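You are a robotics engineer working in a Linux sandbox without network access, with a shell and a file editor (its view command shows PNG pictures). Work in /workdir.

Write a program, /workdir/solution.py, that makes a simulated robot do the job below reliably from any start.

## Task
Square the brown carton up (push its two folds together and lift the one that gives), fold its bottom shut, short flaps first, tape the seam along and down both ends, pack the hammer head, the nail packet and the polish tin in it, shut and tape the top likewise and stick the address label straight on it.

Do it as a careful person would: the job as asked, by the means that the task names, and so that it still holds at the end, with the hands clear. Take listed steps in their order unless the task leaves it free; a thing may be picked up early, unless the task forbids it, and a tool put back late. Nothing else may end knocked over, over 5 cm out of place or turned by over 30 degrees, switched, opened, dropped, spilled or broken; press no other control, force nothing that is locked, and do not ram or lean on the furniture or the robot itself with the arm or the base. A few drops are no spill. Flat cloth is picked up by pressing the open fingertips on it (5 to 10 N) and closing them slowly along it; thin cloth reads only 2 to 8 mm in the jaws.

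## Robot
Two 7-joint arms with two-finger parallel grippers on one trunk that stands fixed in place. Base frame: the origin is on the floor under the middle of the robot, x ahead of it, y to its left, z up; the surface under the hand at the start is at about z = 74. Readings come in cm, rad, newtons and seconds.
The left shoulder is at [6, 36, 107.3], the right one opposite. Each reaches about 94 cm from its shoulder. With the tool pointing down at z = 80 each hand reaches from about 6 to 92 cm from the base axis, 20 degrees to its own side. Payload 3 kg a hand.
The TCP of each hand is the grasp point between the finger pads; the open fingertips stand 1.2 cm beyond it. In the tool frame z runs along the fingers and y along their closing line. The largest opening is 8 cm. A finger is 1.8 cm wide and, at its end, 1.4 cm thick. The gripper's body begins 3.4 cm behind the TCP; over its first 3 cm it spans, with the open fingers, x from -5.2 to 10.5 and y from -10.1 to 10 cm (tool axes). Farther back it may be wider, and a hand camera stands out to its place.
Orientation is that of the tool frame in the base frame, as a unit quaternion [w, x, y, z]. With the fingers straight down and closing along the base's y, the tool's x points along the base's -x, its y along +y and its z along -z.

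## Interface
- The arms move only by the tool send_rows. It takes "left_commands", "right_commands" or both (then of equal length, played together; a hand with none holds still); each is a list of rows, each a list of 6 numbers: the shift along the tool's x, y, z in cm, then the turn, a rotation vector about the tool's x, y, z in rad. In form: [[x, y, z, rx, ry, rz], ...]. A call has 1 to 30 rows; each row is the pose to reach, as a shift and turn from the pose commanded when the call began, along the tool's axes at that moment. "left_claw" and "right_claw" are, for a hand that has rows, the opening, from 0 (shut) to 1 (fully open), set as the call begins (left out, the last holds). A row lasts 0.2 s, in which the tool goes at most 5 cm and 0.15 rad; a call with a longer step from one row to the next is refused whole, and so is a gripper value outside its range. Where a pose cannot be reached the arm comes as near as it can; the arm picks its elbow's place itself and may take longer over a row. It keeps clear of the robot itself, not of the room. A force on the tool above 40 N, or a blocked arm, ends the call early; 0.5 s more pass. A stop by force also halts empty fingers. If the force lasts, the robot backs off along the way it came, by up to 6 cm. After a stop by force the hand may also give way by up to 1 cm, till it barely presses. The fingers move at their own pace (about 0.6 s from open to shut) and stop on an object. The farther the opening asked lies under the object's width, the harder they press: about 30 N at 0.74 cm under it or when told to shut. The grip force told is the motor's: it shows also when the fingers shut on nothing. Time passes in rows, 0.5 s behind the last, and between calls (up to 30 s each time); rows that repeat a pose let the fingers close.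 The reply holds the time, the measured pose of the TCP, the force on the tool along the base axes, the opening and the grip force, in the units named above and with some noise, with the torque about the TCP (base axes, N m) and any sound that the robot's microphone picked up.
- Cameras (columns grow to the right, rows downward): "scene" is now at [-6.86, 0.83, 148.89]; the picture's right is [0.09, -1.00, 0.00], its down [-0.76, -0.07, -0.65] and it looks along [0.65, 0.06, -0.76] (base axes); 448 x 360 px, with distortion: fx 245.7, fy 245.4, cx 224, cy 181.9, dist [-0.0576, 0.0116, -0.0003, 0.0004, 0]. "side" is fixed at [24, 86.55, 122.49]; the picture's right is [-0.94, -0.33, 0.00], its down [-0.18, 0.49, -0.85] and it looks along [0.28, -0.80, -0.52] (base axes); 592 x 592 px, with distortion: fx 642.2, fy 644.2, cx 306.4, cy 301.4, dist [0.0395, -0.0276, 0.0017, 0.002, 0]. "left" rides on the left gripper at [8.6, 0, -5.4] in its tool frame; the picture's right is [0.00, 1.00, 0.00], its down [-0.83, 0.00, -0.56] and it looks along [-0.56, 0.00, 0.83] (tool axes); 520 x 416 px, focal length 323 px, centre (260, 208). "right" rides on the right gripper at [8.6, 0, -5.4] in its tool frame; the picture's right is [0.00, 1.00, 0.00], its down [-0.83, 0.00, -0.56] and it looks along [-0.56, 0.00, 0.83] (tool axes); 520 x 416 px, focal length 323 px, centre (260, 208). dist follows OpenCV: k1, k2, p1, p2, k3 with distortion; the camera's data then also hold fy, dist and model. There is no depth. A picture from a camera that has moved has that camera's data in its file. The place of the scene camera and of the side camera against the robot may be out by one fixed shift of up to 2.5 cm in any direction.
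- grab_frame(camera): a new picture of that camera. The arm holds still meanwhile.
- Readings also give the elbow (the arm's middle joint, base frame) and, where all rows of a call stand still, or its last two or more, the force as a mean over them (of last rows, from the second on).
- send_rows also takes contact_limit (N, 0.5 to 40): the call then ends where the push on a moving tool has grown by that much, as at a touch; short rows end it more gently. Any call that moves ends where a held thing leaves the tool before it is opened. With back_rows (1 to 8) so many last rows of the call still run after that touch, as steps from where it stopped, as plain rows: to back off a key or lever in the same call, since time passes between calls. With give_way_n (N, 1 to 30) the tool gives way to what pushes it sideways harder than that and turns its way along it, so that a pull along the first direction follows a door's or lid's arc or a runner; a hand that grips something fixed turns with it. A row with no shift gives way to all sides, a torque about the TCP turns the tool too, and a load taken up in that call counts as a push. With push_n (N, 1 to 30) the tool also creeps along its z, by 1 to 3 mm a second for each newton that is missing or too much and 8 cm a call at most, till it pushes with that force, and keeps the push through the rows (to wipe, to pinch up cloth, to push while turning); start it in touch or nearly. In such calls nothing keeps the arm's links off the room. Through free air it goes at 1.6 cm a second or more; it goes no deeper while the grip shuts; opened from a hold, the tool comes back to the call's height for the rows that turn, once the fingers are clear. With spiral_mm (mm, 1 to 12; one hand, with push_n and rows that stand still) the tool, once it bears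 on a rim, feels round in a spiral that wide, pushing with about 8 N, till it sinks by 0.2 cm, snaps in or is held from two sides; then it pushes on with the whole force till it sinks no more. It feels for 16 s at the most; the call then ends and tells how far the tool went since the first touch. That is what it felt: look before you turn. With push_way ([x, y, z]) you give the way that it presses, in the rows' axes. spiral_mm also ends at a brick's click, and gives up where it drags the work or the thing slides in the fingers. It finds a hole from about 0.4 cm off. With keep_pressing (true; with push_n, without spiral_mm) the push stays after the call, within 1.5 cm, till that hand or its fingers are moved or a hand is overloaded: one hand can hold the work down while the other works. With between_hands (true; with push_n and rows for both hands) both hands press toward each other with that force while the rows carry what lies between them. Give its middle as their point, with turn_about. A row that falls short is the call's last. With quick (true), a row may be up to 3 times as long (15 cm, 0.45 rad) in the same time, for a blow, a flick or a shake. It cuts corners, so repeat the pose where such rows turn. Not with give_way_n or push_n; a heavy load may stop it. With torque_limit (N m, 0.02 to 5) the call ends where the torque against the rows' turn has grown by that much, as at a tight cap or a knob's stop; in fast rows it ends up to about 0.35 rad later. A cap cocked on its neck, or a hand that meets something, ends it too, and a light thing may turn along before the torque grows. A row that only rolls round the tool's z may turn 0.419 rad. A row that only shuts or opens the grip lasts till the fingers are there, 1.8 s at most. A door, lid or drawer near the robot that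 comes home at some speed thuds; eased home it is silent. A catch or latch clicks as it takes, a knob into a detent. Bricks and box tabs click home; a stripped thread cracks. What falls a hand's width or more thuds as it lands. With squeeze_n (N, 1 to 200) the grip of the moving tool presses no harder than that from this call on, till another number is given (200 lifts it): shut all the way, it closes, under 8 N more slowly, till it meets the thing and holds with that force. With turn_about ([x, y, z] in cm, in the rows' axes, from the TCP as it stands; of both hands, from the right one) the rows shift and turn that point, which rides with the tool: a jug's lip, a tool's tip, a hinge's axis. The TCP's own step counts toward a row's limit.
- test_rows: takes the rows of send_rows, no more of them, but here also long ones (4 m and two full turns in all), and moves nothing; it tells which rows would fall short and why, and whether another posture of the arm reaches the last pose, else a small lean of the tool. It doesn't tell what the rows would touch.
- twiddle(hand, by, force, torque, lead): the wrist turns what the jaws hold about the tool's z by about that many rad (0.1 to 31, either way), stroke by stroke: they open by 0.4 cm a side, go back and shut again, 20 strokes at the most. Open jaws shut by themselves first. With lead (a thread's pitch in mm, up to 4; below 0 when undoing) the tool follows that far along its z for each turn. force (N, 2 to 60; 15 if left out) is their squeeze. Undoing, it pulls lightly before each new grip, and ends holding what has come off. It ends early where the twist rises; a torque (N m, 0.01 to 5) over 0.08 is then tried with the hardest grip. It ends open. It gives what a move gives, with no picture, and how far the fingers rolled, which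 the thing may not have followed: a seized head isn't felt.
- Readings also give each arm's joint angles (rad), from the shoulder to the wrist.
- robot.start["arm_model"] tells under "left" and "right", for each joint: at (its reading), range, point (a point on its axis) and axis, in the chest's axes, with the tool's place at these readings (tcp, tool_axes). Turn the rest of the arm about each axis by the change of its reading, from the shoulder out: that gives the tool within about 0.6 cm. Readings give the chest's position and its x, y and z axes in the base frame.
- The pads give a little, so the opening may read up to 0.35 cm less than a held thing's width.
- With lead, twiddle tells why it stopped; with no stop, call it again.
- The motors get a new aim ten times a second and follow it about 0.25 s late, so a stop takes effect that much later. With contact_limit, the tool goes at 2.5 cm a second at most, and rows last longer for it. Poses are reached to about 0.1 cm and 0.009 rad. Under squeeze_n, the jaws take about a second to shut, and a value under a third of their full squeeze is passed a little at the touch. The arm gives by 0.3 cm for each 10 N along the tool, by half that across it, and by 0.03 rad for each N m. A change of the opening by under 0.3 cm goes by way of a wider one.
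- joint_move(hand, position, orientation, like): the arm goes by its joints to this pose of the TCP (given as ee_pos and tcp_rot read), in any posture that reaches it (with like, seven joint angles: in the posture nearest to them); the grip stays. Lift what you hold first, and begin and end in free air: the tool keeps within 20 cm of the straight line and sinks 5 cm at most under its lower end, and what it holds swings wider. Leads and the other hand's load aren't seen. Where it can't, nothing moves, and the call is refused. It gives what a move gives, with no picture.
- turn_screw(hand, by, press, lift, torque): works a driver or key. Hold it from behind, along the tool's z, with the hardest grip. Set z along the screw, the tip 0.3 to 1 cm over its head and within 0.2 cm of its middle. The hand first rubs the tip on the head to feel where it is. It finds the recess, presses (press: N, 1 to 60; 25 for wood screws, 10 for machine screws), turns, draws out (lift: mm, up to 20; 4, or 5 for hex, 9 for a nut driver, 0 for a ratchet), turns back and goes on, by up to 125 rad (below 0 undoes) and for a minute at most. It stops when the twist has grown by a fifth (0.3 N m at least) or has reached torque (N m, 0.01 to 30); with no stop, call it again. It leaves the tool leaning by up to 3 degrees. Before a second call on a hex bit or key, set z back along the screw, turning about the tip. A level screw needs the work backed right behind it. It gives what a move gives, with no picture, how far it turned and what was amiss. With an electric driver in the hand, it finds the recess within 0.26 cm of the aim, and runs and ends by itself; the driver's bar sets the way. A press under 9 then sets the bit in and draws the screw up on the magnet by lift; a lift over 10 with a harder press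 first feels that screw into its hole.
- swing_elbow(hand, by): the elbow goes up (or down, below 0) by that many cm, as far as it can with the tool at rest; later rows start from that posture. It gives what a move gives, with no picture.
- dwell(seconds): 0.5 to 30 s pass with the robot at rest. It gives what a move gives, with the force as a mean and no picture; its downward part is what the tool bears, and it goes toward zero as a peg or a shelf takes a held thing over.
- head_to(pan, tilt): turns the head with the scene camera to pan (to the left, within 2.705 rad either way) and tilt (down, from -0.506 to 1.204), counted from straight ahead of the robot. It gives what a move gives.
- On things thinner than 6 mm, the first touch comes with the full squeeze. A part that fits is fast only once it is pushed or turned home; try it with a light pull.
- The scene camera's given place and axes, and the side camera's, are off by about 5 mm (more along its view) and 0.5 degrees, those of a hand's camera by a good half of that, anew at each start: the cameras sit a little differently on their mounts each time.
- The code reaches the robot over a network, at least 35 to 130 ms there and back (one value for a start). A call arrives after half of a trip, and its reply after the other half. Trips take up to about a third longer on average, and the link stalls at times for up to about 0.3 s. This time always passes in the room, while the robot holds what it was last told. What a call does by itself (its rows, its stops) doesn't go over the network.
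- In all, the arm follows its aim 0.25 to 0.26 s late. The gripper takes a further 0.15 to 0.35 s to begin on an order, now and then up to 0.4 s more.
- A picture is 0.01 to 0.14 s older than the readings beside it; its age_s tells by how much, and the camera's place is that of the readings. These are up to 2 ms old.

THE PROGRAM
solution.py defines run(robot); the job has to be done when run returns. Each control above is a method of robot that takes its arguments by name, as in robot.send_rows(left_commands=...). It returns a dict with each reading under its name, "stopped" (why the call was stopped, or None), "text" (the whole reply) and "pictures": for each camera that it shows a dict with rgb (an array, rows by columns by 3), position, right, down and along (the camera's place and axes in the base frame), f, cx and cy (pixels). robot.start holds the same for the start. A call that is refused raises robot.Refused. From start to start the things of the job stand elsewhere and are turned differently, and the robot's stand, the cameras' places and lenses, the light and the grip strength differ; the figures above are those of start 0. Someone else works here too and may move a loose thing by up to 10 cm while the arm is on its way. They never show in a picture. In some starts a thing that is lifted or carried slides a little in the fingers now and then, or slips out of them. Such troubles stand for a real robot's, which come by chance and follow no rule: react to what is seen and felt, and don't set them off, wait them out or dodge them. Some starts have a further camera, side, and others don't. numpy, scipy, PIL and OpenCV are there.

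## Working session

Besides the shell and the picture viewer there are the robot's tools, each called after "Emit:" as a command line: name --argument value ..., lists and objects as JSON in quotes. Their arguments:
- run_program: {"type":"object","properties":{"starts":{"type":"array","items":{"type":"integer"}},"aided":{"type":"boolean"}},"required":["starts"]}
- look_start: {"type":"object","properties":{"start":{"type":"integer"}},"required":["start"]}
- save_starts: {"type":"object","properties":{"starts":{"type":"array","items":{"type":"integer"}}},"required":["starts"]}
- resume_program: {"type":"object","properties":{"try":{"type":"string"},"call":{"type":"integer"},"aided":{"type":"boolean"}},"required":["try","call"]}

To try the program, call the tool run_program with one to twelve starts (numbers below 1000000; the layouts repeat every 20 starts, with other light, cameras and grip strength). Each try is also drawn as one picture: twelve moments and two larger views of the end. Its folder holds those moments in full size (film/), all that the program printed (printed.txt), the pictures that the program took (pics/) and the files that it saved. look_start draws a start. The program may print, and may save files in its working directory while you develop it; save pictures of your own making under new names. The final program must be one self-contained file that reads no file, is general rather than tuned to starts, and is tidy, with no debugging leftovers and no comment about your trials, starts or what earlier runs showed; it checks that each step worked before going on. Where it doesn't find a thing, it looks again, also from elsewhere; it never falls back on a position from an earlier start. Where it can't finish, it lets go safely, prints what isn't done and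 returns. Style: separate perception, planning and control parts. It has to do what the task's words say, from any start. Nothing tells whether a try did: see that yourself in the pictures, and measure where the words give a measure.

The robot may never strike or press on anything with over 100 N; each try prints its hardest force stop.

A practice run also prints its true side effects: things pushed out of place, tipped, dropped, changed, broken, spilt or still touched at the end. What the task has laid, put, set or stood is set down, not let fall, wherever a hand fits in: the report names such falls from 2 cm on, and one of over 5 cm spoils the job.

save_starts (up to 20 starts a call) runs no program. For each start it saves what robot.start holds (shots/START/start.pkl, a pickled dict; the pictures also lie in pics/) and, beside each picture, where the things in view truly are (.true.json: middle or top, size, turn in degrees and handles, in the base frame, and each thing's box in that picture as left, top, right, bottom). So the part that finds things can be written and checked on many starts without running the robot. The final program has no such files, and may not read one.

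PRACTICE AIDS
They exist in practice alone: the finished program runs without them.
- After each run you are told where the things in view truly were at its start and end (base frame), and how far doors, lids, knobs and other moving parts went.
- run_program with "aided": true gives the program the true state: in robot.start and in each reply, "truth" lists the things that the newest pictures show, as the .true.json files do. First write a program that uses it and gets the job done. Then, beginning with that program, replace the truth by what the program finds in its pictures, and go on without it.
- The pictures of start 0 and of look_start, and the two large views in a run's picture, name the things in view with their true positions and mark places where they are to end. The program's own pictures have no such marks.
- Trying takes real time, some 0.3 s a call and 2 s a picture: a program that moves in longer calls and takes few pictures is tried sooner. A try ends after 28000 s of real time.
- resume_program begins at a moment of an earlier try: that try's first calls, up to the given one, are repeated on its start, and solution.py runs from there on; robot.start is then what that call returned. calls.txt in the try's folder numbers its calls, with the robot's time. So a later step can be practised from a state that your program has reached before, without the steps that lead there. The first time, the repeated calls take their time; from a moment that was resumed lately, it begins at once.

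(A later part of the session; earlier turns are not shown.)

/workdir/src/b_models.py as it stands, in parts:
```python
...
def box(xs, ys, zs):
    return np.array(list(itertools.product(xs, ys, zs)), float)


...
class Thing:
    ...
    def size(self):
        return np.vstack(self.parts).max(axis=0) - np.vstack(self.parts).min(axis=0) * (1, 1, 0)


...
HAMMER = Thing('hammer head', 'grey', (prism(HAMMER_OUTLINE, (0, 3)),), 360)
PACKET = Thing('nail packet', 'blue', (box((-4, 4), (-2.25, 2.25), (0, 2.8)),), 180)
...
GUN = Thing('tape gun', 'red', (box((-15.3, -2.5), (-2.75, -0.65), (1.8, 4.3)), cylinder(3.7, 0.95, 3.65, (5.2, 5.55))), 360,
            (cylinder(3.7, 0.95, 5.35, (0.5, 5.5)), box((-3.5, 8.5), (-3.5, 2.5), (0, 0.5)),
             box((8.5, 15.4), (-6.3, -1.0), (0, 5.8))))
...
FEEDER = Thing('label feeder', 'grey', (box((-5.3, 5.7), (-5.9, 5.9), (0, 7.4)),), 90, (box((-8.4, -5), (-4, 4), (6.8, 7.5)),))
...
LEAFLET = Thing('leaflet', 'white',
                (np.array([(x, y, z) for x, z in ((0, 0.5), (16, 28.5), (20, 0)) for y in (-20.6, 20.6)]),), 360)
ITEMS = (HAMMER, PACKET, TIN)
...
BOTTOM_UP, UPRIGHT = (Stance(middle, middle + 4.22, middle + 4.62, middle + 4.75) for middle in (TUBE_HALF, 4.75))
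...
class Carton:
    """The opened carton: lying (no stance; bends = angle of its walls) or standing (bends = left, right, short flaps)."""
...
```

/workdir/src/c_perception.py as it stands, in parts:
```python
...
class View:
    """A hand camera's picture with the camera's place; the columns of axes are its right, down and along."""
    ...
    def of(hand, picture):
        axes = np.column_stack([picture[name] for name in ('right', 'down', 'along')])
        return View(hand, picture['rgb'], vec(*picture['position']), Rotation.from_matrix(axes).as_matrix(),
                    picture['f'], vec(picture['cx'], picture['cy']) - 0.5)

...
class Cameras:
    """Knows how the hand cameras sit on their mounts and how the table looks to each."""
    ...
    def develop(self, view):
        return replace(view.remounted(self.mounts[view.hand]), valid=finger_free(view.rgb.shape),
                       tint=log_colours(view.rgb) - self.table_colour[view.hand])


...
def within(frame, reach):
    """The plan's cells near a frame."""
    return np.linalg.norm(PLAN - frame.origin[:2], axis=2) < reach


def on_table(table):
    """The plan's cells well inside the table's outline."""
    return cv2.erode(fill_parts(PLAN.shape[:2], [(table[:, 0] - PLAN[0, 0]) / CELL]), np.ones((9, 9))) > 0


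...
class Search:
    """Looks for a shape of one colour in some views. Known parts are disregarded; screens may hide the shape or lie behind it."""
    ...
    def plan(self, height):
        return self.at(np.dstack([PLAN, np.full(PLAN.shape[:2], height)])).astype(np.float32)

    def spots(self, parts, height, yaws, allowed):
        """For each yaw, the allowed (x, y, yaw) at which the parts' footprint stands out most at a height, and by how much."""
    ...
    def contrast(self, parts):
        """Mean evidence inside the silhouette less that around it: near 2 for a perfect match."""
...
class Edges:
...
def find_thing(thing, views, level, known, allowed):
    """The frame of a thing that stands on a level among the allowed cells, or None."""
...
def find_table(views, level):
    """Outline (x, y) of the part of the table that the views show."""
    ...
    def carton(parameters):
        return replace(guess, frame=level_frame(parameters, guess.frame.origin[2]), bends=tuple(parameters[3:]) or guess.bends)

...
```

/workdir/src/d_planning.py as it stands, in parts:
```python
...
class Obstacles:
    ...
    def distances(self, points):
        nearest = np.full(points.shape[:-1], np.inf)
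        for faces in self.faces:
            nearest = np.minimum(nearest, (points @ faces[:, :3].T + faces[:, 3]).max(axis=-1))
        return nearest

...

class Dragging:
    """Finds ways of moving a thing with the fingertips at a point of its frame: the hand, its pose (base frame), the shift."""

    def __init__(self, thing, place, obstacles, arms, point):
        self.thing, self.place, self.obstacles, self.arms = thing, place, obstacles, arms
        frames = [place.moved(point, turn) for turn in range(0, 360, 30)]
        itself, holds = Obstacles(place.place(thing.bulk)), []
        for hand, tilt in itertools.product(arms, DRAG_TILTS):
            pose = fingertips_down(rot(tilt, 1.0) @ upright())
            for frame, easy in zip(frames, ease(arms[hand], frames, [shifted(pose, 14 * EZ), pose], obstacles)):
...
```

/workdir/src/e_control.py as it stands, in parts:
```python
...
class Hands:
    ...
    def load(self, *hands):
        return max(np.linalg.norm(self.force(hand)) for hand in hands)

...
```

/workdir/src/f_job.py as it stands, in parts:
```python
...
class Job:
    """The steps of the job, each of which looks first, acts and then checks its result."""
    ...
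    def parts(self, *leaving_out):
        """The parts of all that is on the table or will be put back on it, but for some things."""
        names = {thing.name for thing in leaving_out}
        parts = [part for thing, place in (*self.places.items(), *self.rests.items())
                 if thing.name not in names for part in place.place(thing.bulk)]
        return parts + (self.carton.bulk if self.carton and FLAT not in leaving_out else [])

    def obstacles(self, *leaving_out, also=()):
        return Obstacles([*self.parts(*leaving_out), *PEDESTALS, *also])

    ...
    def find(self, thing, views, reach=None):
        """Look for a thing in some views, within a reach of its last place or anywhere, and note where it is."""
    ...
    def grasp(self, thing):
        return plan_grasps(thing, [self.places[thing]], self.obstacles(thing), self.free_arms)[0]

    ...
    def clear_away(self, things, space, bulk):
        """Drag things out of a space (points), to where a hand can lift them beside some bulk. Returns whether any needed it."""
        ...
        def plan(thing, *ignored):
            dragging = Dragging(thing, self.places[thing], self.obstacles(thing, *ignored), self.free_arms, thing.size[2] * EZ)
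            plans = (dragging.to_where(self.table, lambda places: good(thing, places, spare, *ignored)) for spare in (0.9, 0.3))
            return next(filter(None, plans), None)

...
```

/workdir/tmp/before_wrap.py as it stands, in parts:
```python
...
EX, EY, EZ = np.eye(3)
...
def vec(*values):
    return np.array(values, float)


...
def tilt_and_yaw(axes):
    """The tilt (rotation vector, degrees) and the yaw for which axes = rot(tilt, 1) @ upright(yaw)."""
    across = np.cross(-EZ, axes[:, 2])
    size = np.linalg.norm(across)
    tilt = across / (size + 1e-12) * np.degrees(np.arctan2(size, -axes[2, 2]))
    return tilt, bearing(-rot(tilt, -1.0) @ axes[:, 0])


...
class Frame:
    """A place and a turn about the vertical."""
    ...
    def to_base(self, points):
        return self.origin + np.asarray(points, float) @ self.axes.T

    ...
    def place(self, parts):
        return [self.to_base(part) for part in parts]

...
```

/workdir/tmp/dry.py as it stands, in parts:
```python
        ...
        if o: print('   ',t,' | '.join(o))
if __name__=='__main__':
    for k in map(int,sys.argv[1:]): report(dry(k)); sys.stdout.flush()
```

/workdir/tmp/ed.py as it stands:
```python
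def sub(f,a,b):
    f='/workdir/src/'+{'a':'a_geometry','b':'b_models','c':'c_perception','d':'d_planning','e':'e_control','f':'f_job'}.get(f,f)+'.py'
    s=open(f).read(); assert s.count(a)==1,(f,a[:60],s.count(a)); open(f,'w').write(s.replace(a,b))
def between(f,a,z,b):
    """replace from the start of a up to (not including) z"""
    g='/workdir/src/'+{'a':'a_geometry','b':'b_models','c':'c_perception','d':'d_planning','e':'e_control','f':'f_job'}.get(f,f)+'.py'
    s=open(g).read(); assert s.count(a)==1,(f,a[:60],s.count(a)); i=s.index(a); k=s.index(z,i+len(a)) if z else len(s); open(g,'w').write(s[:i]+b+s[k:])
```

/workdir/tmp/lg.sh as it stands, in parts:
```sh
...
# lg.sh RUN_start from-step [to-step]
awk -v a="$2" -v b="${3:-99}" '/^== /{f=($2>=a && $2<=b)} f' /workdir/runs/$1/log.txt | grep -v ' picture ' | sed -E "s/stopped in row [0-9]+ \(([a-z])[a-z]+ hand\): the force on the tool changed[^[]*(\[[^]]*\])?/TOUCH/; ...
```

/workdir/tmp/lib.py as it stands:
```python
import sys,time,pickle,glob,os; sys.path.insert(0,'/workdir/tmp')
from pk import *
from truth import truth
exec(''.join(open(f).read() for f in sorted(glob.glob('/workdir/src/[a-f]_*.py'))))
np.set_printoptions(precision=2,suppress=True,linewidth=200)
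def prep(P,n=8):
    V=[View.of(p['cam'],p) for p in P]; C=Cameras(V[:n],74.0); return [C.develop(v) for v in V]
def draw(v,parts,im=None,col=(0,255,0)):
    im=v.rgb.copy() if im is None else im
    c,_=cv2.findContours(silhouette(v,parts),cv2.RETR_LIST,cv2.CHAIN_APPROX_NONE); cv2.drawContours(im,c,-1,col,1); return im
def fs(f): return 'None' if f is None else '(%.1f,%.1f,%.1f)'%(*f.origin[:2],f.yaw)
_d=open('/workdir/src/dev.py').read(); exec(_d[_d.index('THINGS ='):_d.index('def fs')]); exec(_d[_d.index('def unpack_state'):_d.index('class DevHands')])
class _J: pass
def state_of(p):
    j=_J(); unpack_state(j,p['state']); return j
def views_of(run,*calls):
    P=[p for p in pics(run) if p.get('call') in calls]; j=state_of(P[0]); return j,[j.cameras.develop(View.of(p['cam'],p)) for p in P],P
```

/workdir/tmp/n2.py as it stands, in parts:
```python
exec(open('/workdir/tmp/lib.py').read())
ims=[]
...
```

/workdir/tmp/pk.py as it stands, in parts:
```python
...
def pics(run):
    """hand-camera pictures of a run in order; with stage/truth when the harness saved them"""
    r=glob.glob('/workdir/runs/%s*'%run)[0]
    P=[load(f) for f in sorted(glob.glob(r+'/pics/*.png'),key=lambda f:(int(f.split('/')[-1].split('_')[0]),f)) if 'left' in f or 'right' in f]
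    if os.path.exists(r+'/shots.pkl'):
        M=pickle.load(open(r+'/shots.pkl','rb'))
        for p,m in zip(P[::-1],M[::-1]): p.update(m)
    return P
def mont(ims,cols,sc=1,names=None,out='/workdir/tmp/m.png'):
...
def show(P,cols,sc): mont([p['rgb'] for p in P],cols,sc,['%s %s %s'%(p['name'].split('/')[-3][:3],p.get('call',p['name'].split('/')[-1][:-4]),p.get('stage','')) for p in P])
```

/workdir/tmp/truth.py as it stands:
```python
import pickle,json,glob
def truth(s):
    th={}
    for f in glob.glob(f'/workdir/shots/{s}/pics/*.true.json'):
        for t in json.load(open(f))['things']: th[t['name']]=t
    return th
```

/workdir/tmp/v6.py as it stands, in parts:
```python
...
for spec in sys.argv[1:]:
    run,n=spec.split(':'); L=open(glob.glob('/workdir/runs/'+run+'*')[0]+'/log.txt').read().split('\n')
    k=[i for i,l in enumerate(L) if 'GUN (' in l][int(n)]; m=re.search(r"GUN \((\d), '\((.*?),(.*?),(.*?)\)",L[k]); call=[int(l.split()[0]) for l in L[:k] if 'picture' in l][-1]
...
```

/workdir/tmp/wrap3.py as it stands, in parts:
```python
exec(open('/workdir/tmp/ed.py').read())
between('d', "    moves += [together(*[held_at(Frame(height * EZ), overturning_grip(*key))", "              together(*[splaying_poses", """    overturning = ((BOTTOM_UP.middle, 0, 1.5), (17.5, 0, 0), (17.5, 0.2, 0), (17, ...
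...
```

```bash
cd /workdir && python - <<'EOF'
import sys; sys.path.insert(0,'tmp')
from pk import *
P=pics('077_start205'); Q=[p for p in P if int(p['name'].split('/')[-1][:3]) in (27,37,40,50,222,227,234,239,241)]
show(Q,3,0.8)
EOF
```

```text
(no output)
```

View /workdir/tmp/m.png

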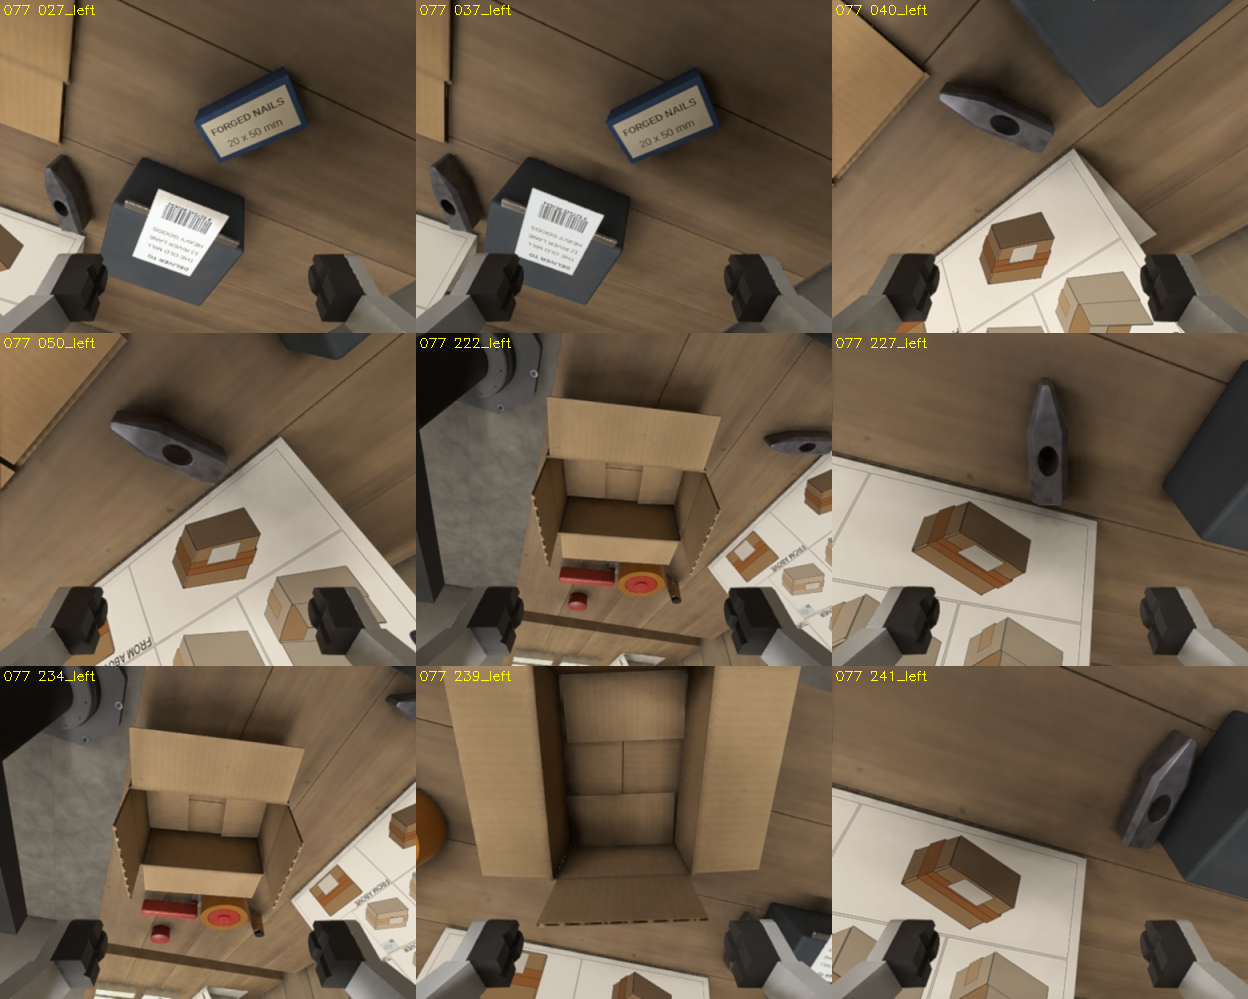

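```bash
cd /workdir && cat > tmp/ends.py <<'EOF'
# python tmp/ends.py RUN start start ... : per start the far-end and near-end views of bottom and top tape, and the last look
import sys; sys.path.insert(0,'/workdir/tmp')
from pk import *
run=sys.argv[1]; ims=[]; names=[]
for s in sys.argv[2:]:
    P=pics('%s_start%s'%(run,s))
    # end views: left camera about 19 above the top and tilted 22 degrees, followed by the right one tilted 36
    E=[k for k,p in enumerate(P[:-1]) if p['cam']=='left' and P[k+1]['cam']=='right' and abs(np.degrees(np.arccos(-p['along'][2]))-22)<2.5 and abs(np.degrees(np.arccos(-P[k+1]['along'][2]))-36)<3 and p['position'][2]<112]
    B=[k for k in E if P[k]['position'][2]>106][-1:]; T=[k for k in E if P[k]['position'][2]<106][-1:]
    for K,n in ((B,'bottom'),(T,'top')):
        for d in (0,1):
            ims.append(P[K[0]+d]['rgb'][20:330,70:450] if K else np.zeros((310,380,3),np.uint8)); names.append('%s %s %s'%(s,n,('far','near')[d]))
    ims.append(P[-2]['rgb'][40:350,70:450]); names.append(s+' end')
mont(ims,5,0.68,names)
EOF
python tmp/ends.py 077 200 201 202 203 204; cp tmp/m.png tmp/m1.png; python tmp/ends.py 077 206 207 208 209
```

```text
(no output)
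```

View /workdir/tmp/m1.png

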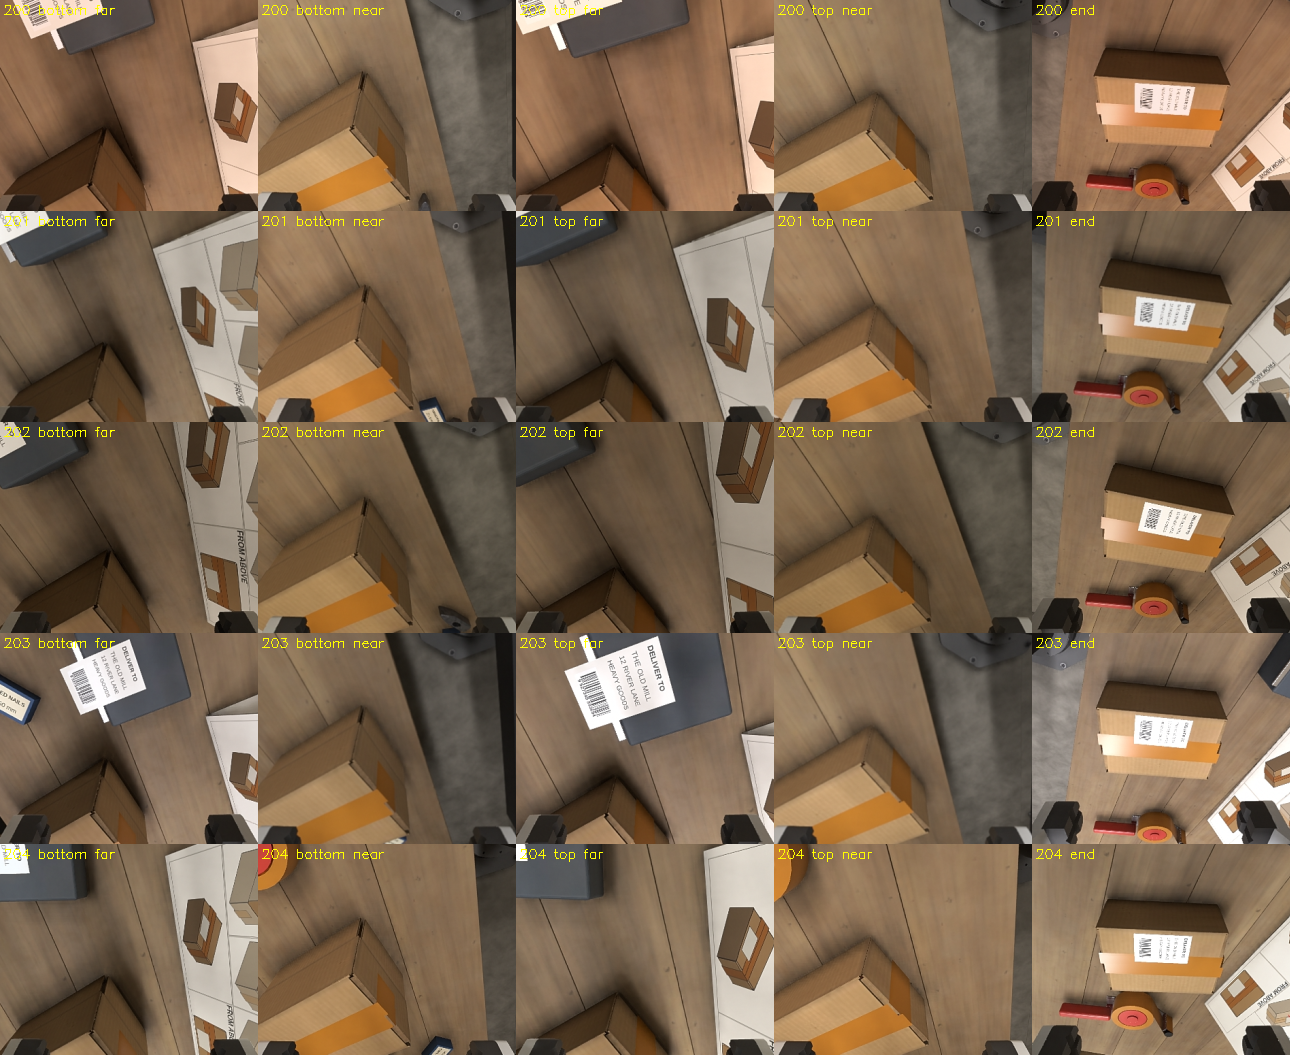

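View /workdir/tmp/m.png

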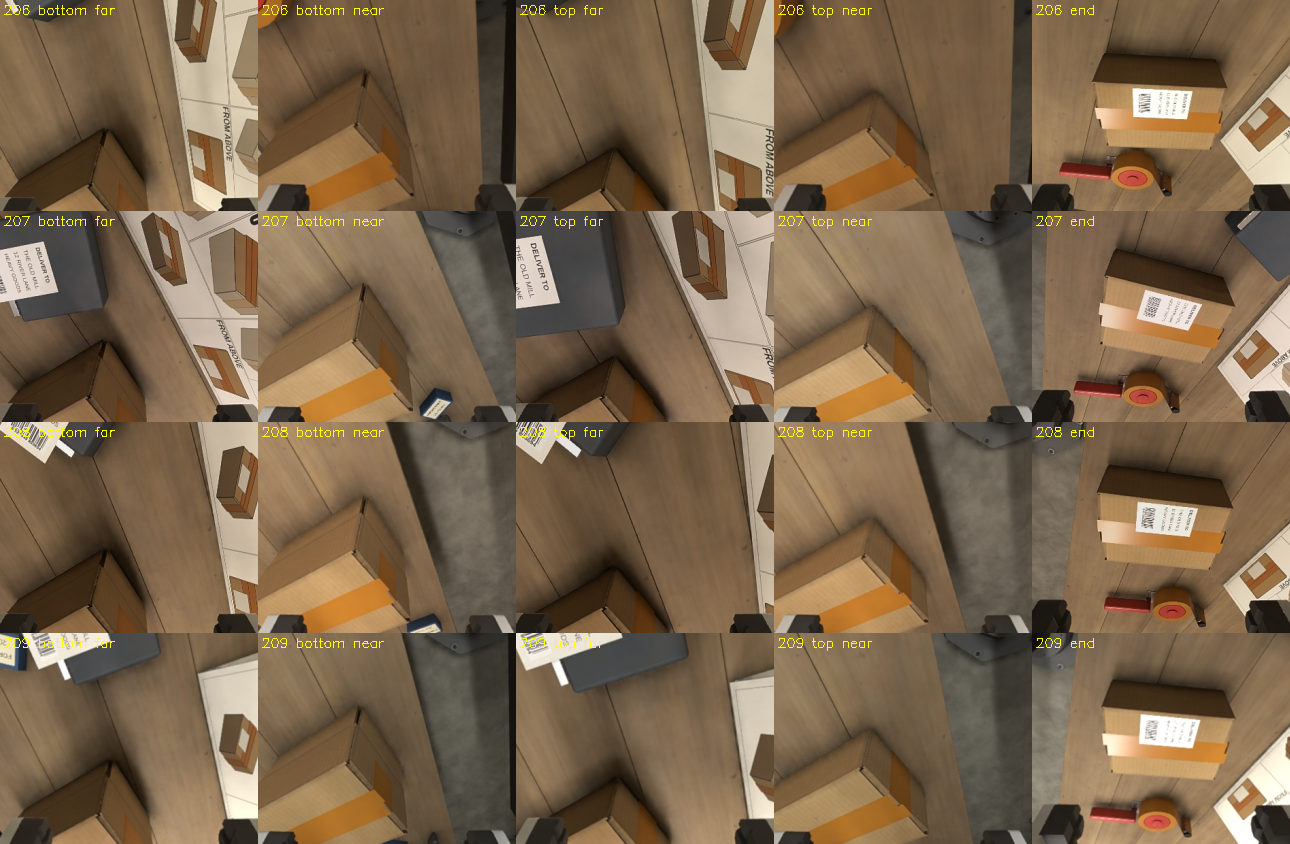

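```bash
cd /workdir && python - <<'EOF'
s=open('tmp/ends.py').read()
s=s.replace("ims.append(P[K[0]+d]['rgb'][20:330,70:450] if K else np.zeros((310,380,3),np.uint8))","ims.append(g(P[K[0]+d]['rgb'][(216,150)[d]:,140:400][:200]) if K else np.zeros((200,260,3),np.uint8))")
s=s.replace("P[-2]['rgb'][40:350,70:450]","P[-2]['rgb'][100:300,130:390]").replace("mont(ims,5,0.68,names)","mont(ims,5,0.85 if len(sys.argv)<9 else 0.62,names)")
s=s.replace("run=sys.argv[1];","g=lambda im:(255*(im/255.)**0.7).astype(np.uint8)\nrun=sys.argv[1];")
open('tmp/ends.py','w').write(s)
EOF
python tmp/ends.py 077 200 201 202 203 204 206 207 208 209
```

```text
(no output)
```

View /workdir/tmp/m.png

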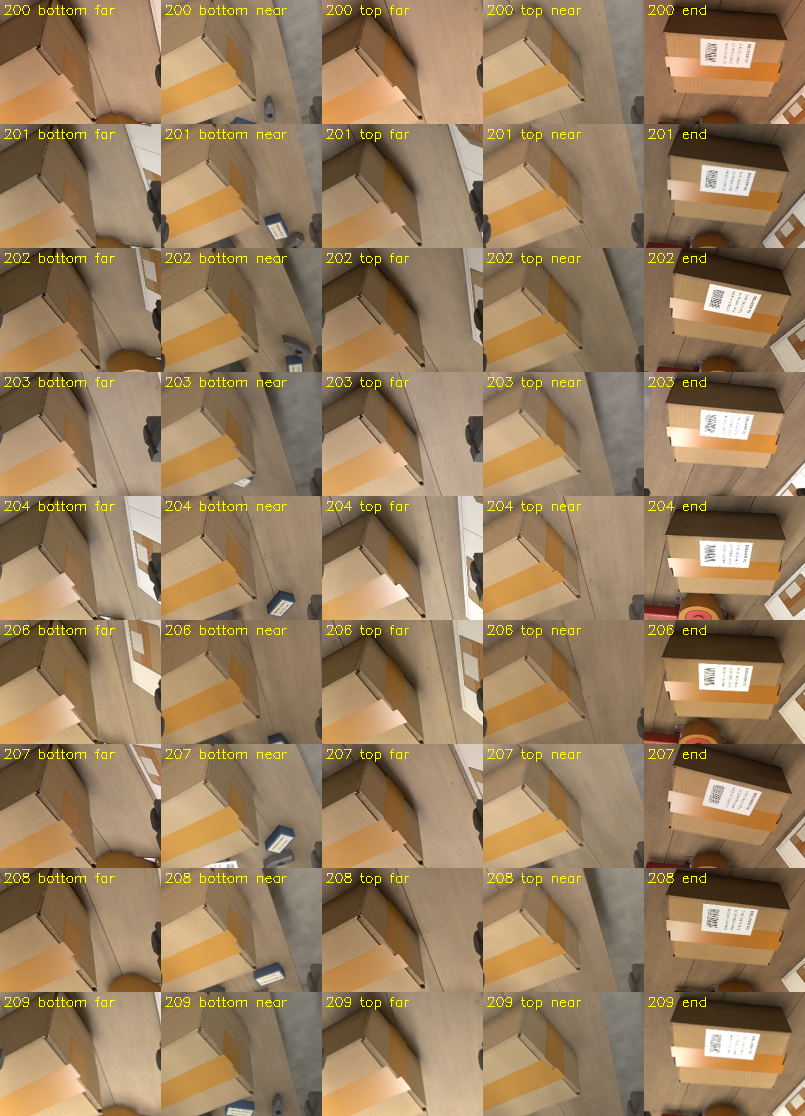

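```bash
cd /workdir && mkdir -p bak && cp solution.py bak/solution_077_9of10.py && grep -H "left the tool" runs/*/log.txt | grep -v TROUBLE | sed 's/runs\///; s/\/log.txt//' | cut -c1-150 | awk '{print}' | sed 's/stopped in/ /; s/: the held.*//'
```

```text
050_start5:92 s6 send   L[-7.1 1. 17.6] F[-1.6 -0.1 18.7] T0.15 w6.35 R[ 0.6 -31.  28.8] F[-0.3 0.3 -0.1] T0.04 w0.00   row 8 (right hand): t
055_start30:113 s6 send   L[-7.  1.6 17.7] F[1.2 -0. 14.4] T0.19 w6.44 R[ 7.4 -36.5 25.7] F[-0.2 0.6 2. ] T0.06 w0.00   row 8 (right hand): t
055_start30:154 s6 send   L[0.1 6.2 17.7] F[1.3 -1. 15.3] T0.29 w6.42 R[ 7.5 -36.7  4.9] F[0.3 -0.  0.7] T0.05 w0.01   row 22 (right hand): t
060_start80:123 s6 send   L[0.  6.2 17.7] F[-3.1 2.4 16.2] T0.10 w6.36 R[-2.8 -23.  26.4] F[-0.3 -0.4 0.2] T0.04 w0.00   row 12 (right hand):
060_start90:120 s6 send   L[-7.3 1.5 17.6] F[-2.9 -0.5 16.5] T0.23 w6.34 R[ 6.8 -27.1 32.6] F[-0.7 0.1 -0.9] T0.07 w0.00   row 9 (right hand)
064_start80:167 s6 send   L[0.1 4. 17.7] F[0.2 -0.2 16.5] T0.16 w6.38 R[ 5.2 -33.1 29.3] F[0.7 0.1 0.1] T0.01 w0.01   row 11 (right hand): th
066_start80:103 s6 send   L[-6.9 1.3 17.7] F[0.9 -0.3 14.7] T0.22 w6.34 R[-2.5 -30.7 24.8] F[-1.9 -1.1 1.5] T0.10 w0.00   row 8 (right hand):
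067_start107:117 s6 send   L[-6.9 0.8 17.6] F[-5.  1.4 18.4] T0.27 w6.42 R[ 6.9 -21.  34.2] F[1.4 0.4 -0.3] T0.14 w0.00   row 12 (right hand)
067_start109:279 s13 send   L[-7.2 0.4 10.7] F[-3.4 -0.2 16.3] T0.22 w6.41 R[ 0. -25.6 25.4] F[-0.2 0.4 -1.1] T0.08 w0.03   row 8 (right hand
067_start111:117 s6 send   L[-6.9 0.8 17.6] F[-2.1 1.5 16.8] T0.18 w6.30 R[-6.2 -33.7 29.4] F[0. 0. 0.] T0.02 w0.01   row 11 (right hand): th
069_start44:18 s1 send   R[48.6 -18.9 26. ] F[0.5 0.5 -0.2] T0.06 w0.00   row 10 (right hand)
070_start139:248 s6 send   R[-8.5 -17.5 29.9] F[0.7 0.9 -0.4] T0.03 w0.00   row 20 (right hand)
074_start142:103 s6 send   L[-7.  1.2 17.6] F[0. -0.8 17.8] T0.19 w6.32 R[-0.8 -32.8 29.5] F[-0.4 -0.1 0. ] T0.02 w0.00   row 9 (right hand):
074_start142:231 s10 send   L[-5.4 35. 14.9] F[0. -1.  0.1] T0.10 w0.00   row 7 (left hand)
074_start150:116 s6 send   L[-7.1 1.8 17.7] F[-2.7 0.5 16.6] T0.29 w6.30 R[16. -5.4 37.5] F[-0.4 3.4 -1.4] T0.09 w0.01   row 27 (right hand):
074_start152:166 s6 send   L[0.1 6.1 17.7] F[-6.2 1.5 20. ] T0.09 w6.35 R[-6. -31.4 13.2] F[1.1 -0.3 -1.1] T0.02 w0.00   row 15 (right hand):
074_start159:332 s13 send   L[0.1 6.2 10.8] F[0.5 0. 17.3] T0.13 w6.43 R[-8.7 -35.6  4.3] F[-0.1 0.3 0.2] T0.04 w0.01   row 21 (right hand): 
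075_start150:116 s6 send   L[-7.2 1.7 17.7] F[-1.4 0.1 14.9] T0.17 w6.36 R[15.8 -5.3 37.5] F[-0.4 2.6 -0.8] T0.08 w0.00   row 27 (right hand)
076_start165:183 s6 send   R[ 0.4 -28.4 51.7] F[-0.2 0.  0.4] T0.01 w0.00   row 17 (right hand)
```

```bash
cd /workdir && cat > tmp/ed3.py <<'EOF'
exec(open('/workdir/tmp/ed.py').read())
sub('d', "class Dragging:\n", '''def roomy_point(thing, place, obstacles):
    """A point on a thing's top, as near its middle as leaves room for the fingertips."""
    points = box((0, -0.2, 0.2), (0, -0.25, 0.25), (1,)) * thing.size * ((1, 1, 1) if thing in ITEMS else EZ)
    return points[np.argmax(np.minimum(obstacles.distances(place.to_base(points)), 2.8) - 0.1 * np.abs(points).sum(axis=1))]


class Dragging:
''')
sub('f', "            dragging = Dragging(thing, self.places[thing], self.obstacles(thing, *ignored), self.free_arms, thing.size[2] * EZ)\n",
 "            place, obstacles = self.places[thing], self.obstacles(thing, *ignored)\n            dragging = Dragging(thing, place, obstacles, self.free_arms, roomy_point(thing, place, obstacles))\n")
EOF
python tmp/ed3.py; cat > tmp/i1.py <<'EOF'
exec(open('/workdir/tmp/lib.py').read())
S=pickle.load(open('/workdir/shots/5/start.pkl','rb'))
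class R: start=S
def job_for(run):
    j=Job(R); P=pics(run); V=[View.of(p['cam'],p) for p in P[:10]]; j.cameras=Cameras(V,74.); D=[j.cameras.develop(v) for v in V]; j.table=find_table(D,74.)
    for t in (LEAFLET,FEEDER,GUN): j.find(t,D)
    return j,P
class Planned(Exception): pass
def verdict(j,thing):
    if j.grasp(thing): return 'g'
    def drag(t,plan): raise Planned(plan())
    j.drag=drag
    try: j.clear_away([i for i in ITEMS if i in j.places],j.site.origin[None],j.carton.bulk)
    except Planned as p: return p.args[0]
    except Trouble: return None
if __name__=='__main__':
    j,P=job_for('077_start205'); j.site=Frame(vec(51.9,16,74),14); j.carton=Carton(j.site,(-97,-93,0),UPRIGHT)
    j.places[PACKET]=Frame(vec(54.9,52.4,74),142); j.places[HAMMER]=Frame(vec(72.3,39.9,74),-172); j.rests[HAMMER]=Frame(vec(73,32,74),-160)
    j.find(HAMMER,[j.cameras.develop(View.of('left',[p for p in P if '241_left' in p['name']][0]))],14)
    print({t.name:fs(f) for t,f in j.places.items()})
    t=time.time(); r=verdict(j,HAMMER); print(r and (r[0],r[1][0],tilt_and_yaw(r[1][1]),r[2]),time.time()-t)
EOF
python tmp/i1.py
```

```text
{'leaflet': '(81.3,17.0,-0.1)', 'tape gun': '(62.5,-11.5,10.4)', 'nail packet': '(54.9,52.4,142.0)', 'hammer head': '(72.3,39.9,-172.0)'}Traceback (most recent call last):
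  File "/workdir/tmp/i1.py", line 21, in <module>
    t=time.time(); r=verdict(j,HAMMER); print(r and (r[0],r[1][0],tilt_and_yaw(r[1][1]),r[2]),time.time()-t)
                                                          ~^^^
IndexError: string index out of range
```

```bash
cd /workdir && cat > tmp/i2.py <<'EOF'
exec(open('/workdir/tmp/i1.py').read().split("if __name__")[0])
j,P=job_for('077_start205'); D=[j.cameras.develop(View.of(p['cam'],p)) for p in P[:10]]
allowed=on_table(j.table); print(j.table[:,0].round())
s=Search(D,'grey',j.parts(FEEDER,GUN)); T=Frame(vec(70.1,48,74),0)
print('true contrast',s.contrast(T.place(FEEDER.parts)), find_thing(FEEDER,D,74.,j.parts(FEEDER,GUN),allowed))
print([ (g.round(),round(float(r),2)) for g,r in s.spots(FEEDER.parts,81.4,range(0,90,16),allowed)], allowed[within(T,0.6)])
mont([draw(v,T.place(FEEDER.parts)) for v in D if v.hand=='left']+[((s.plan(81.4)+1)*127).clip(0,255).astype(np.uint8)],3,0.8)
EOF
python tmp/i2.py
```

```text
[[112. -25.]
 [ 81.  34.]
 [ 51.  69.]
 [ 38.  69.]
 [ 38. -44.]
 [ 80. -66.]
 [ 84. -66.]
 [ 89. -62.]
 [ 98. -56.]
 [112. -46.]
 [112. -46.]]
true contrast 1.7211583731008937 None
[(array([67., 46.,  0.]), 0.77), (array([68., 46., 16.]), 0.77), (array([68., 46., 32.]), 0.7), (array([68., 46., 48.]), 0.66), (array([68., 46., 64.]), 0.7), (array([68., 46., 80.]), 0.78)] [False False False False False]
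```

View /workdir/tmp/m.png

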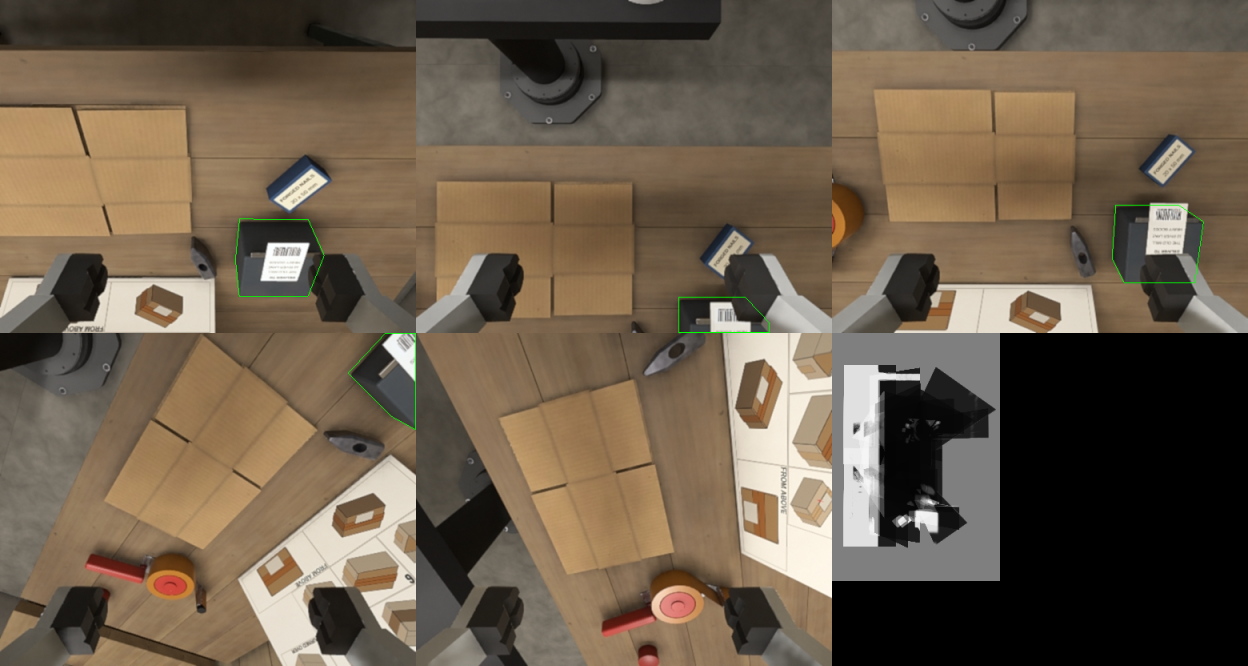

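```bash
cd /workdir && sed -i 's/def job_for(run):/def job_for(run,n=10):/; s/for p in P\[:10\]/for p in P[:n]/; s/job_for(.077_start205.)/job_for("077_start205",16)/' tmp/i1.py && python tmp/i1.py
```

```text
{'leaflet': '(81.4,16.8,-0.2)', 'label feeder': '(70.1,48.1,-0.1)', 'tape gun': '(62.5,-11.6,10.0)', 'nail packet': '(54.9,52.4,142.0)', 'hammer head': '(72.5,40.3,-1.8)'}
('left', array([71.12, 38.95, 78.68]), (array([23.12, 20.36, -0.  ]), np.float64(-61.76274061274972)), array([ -0., -11.,   0.])) 23.938098430633545
```

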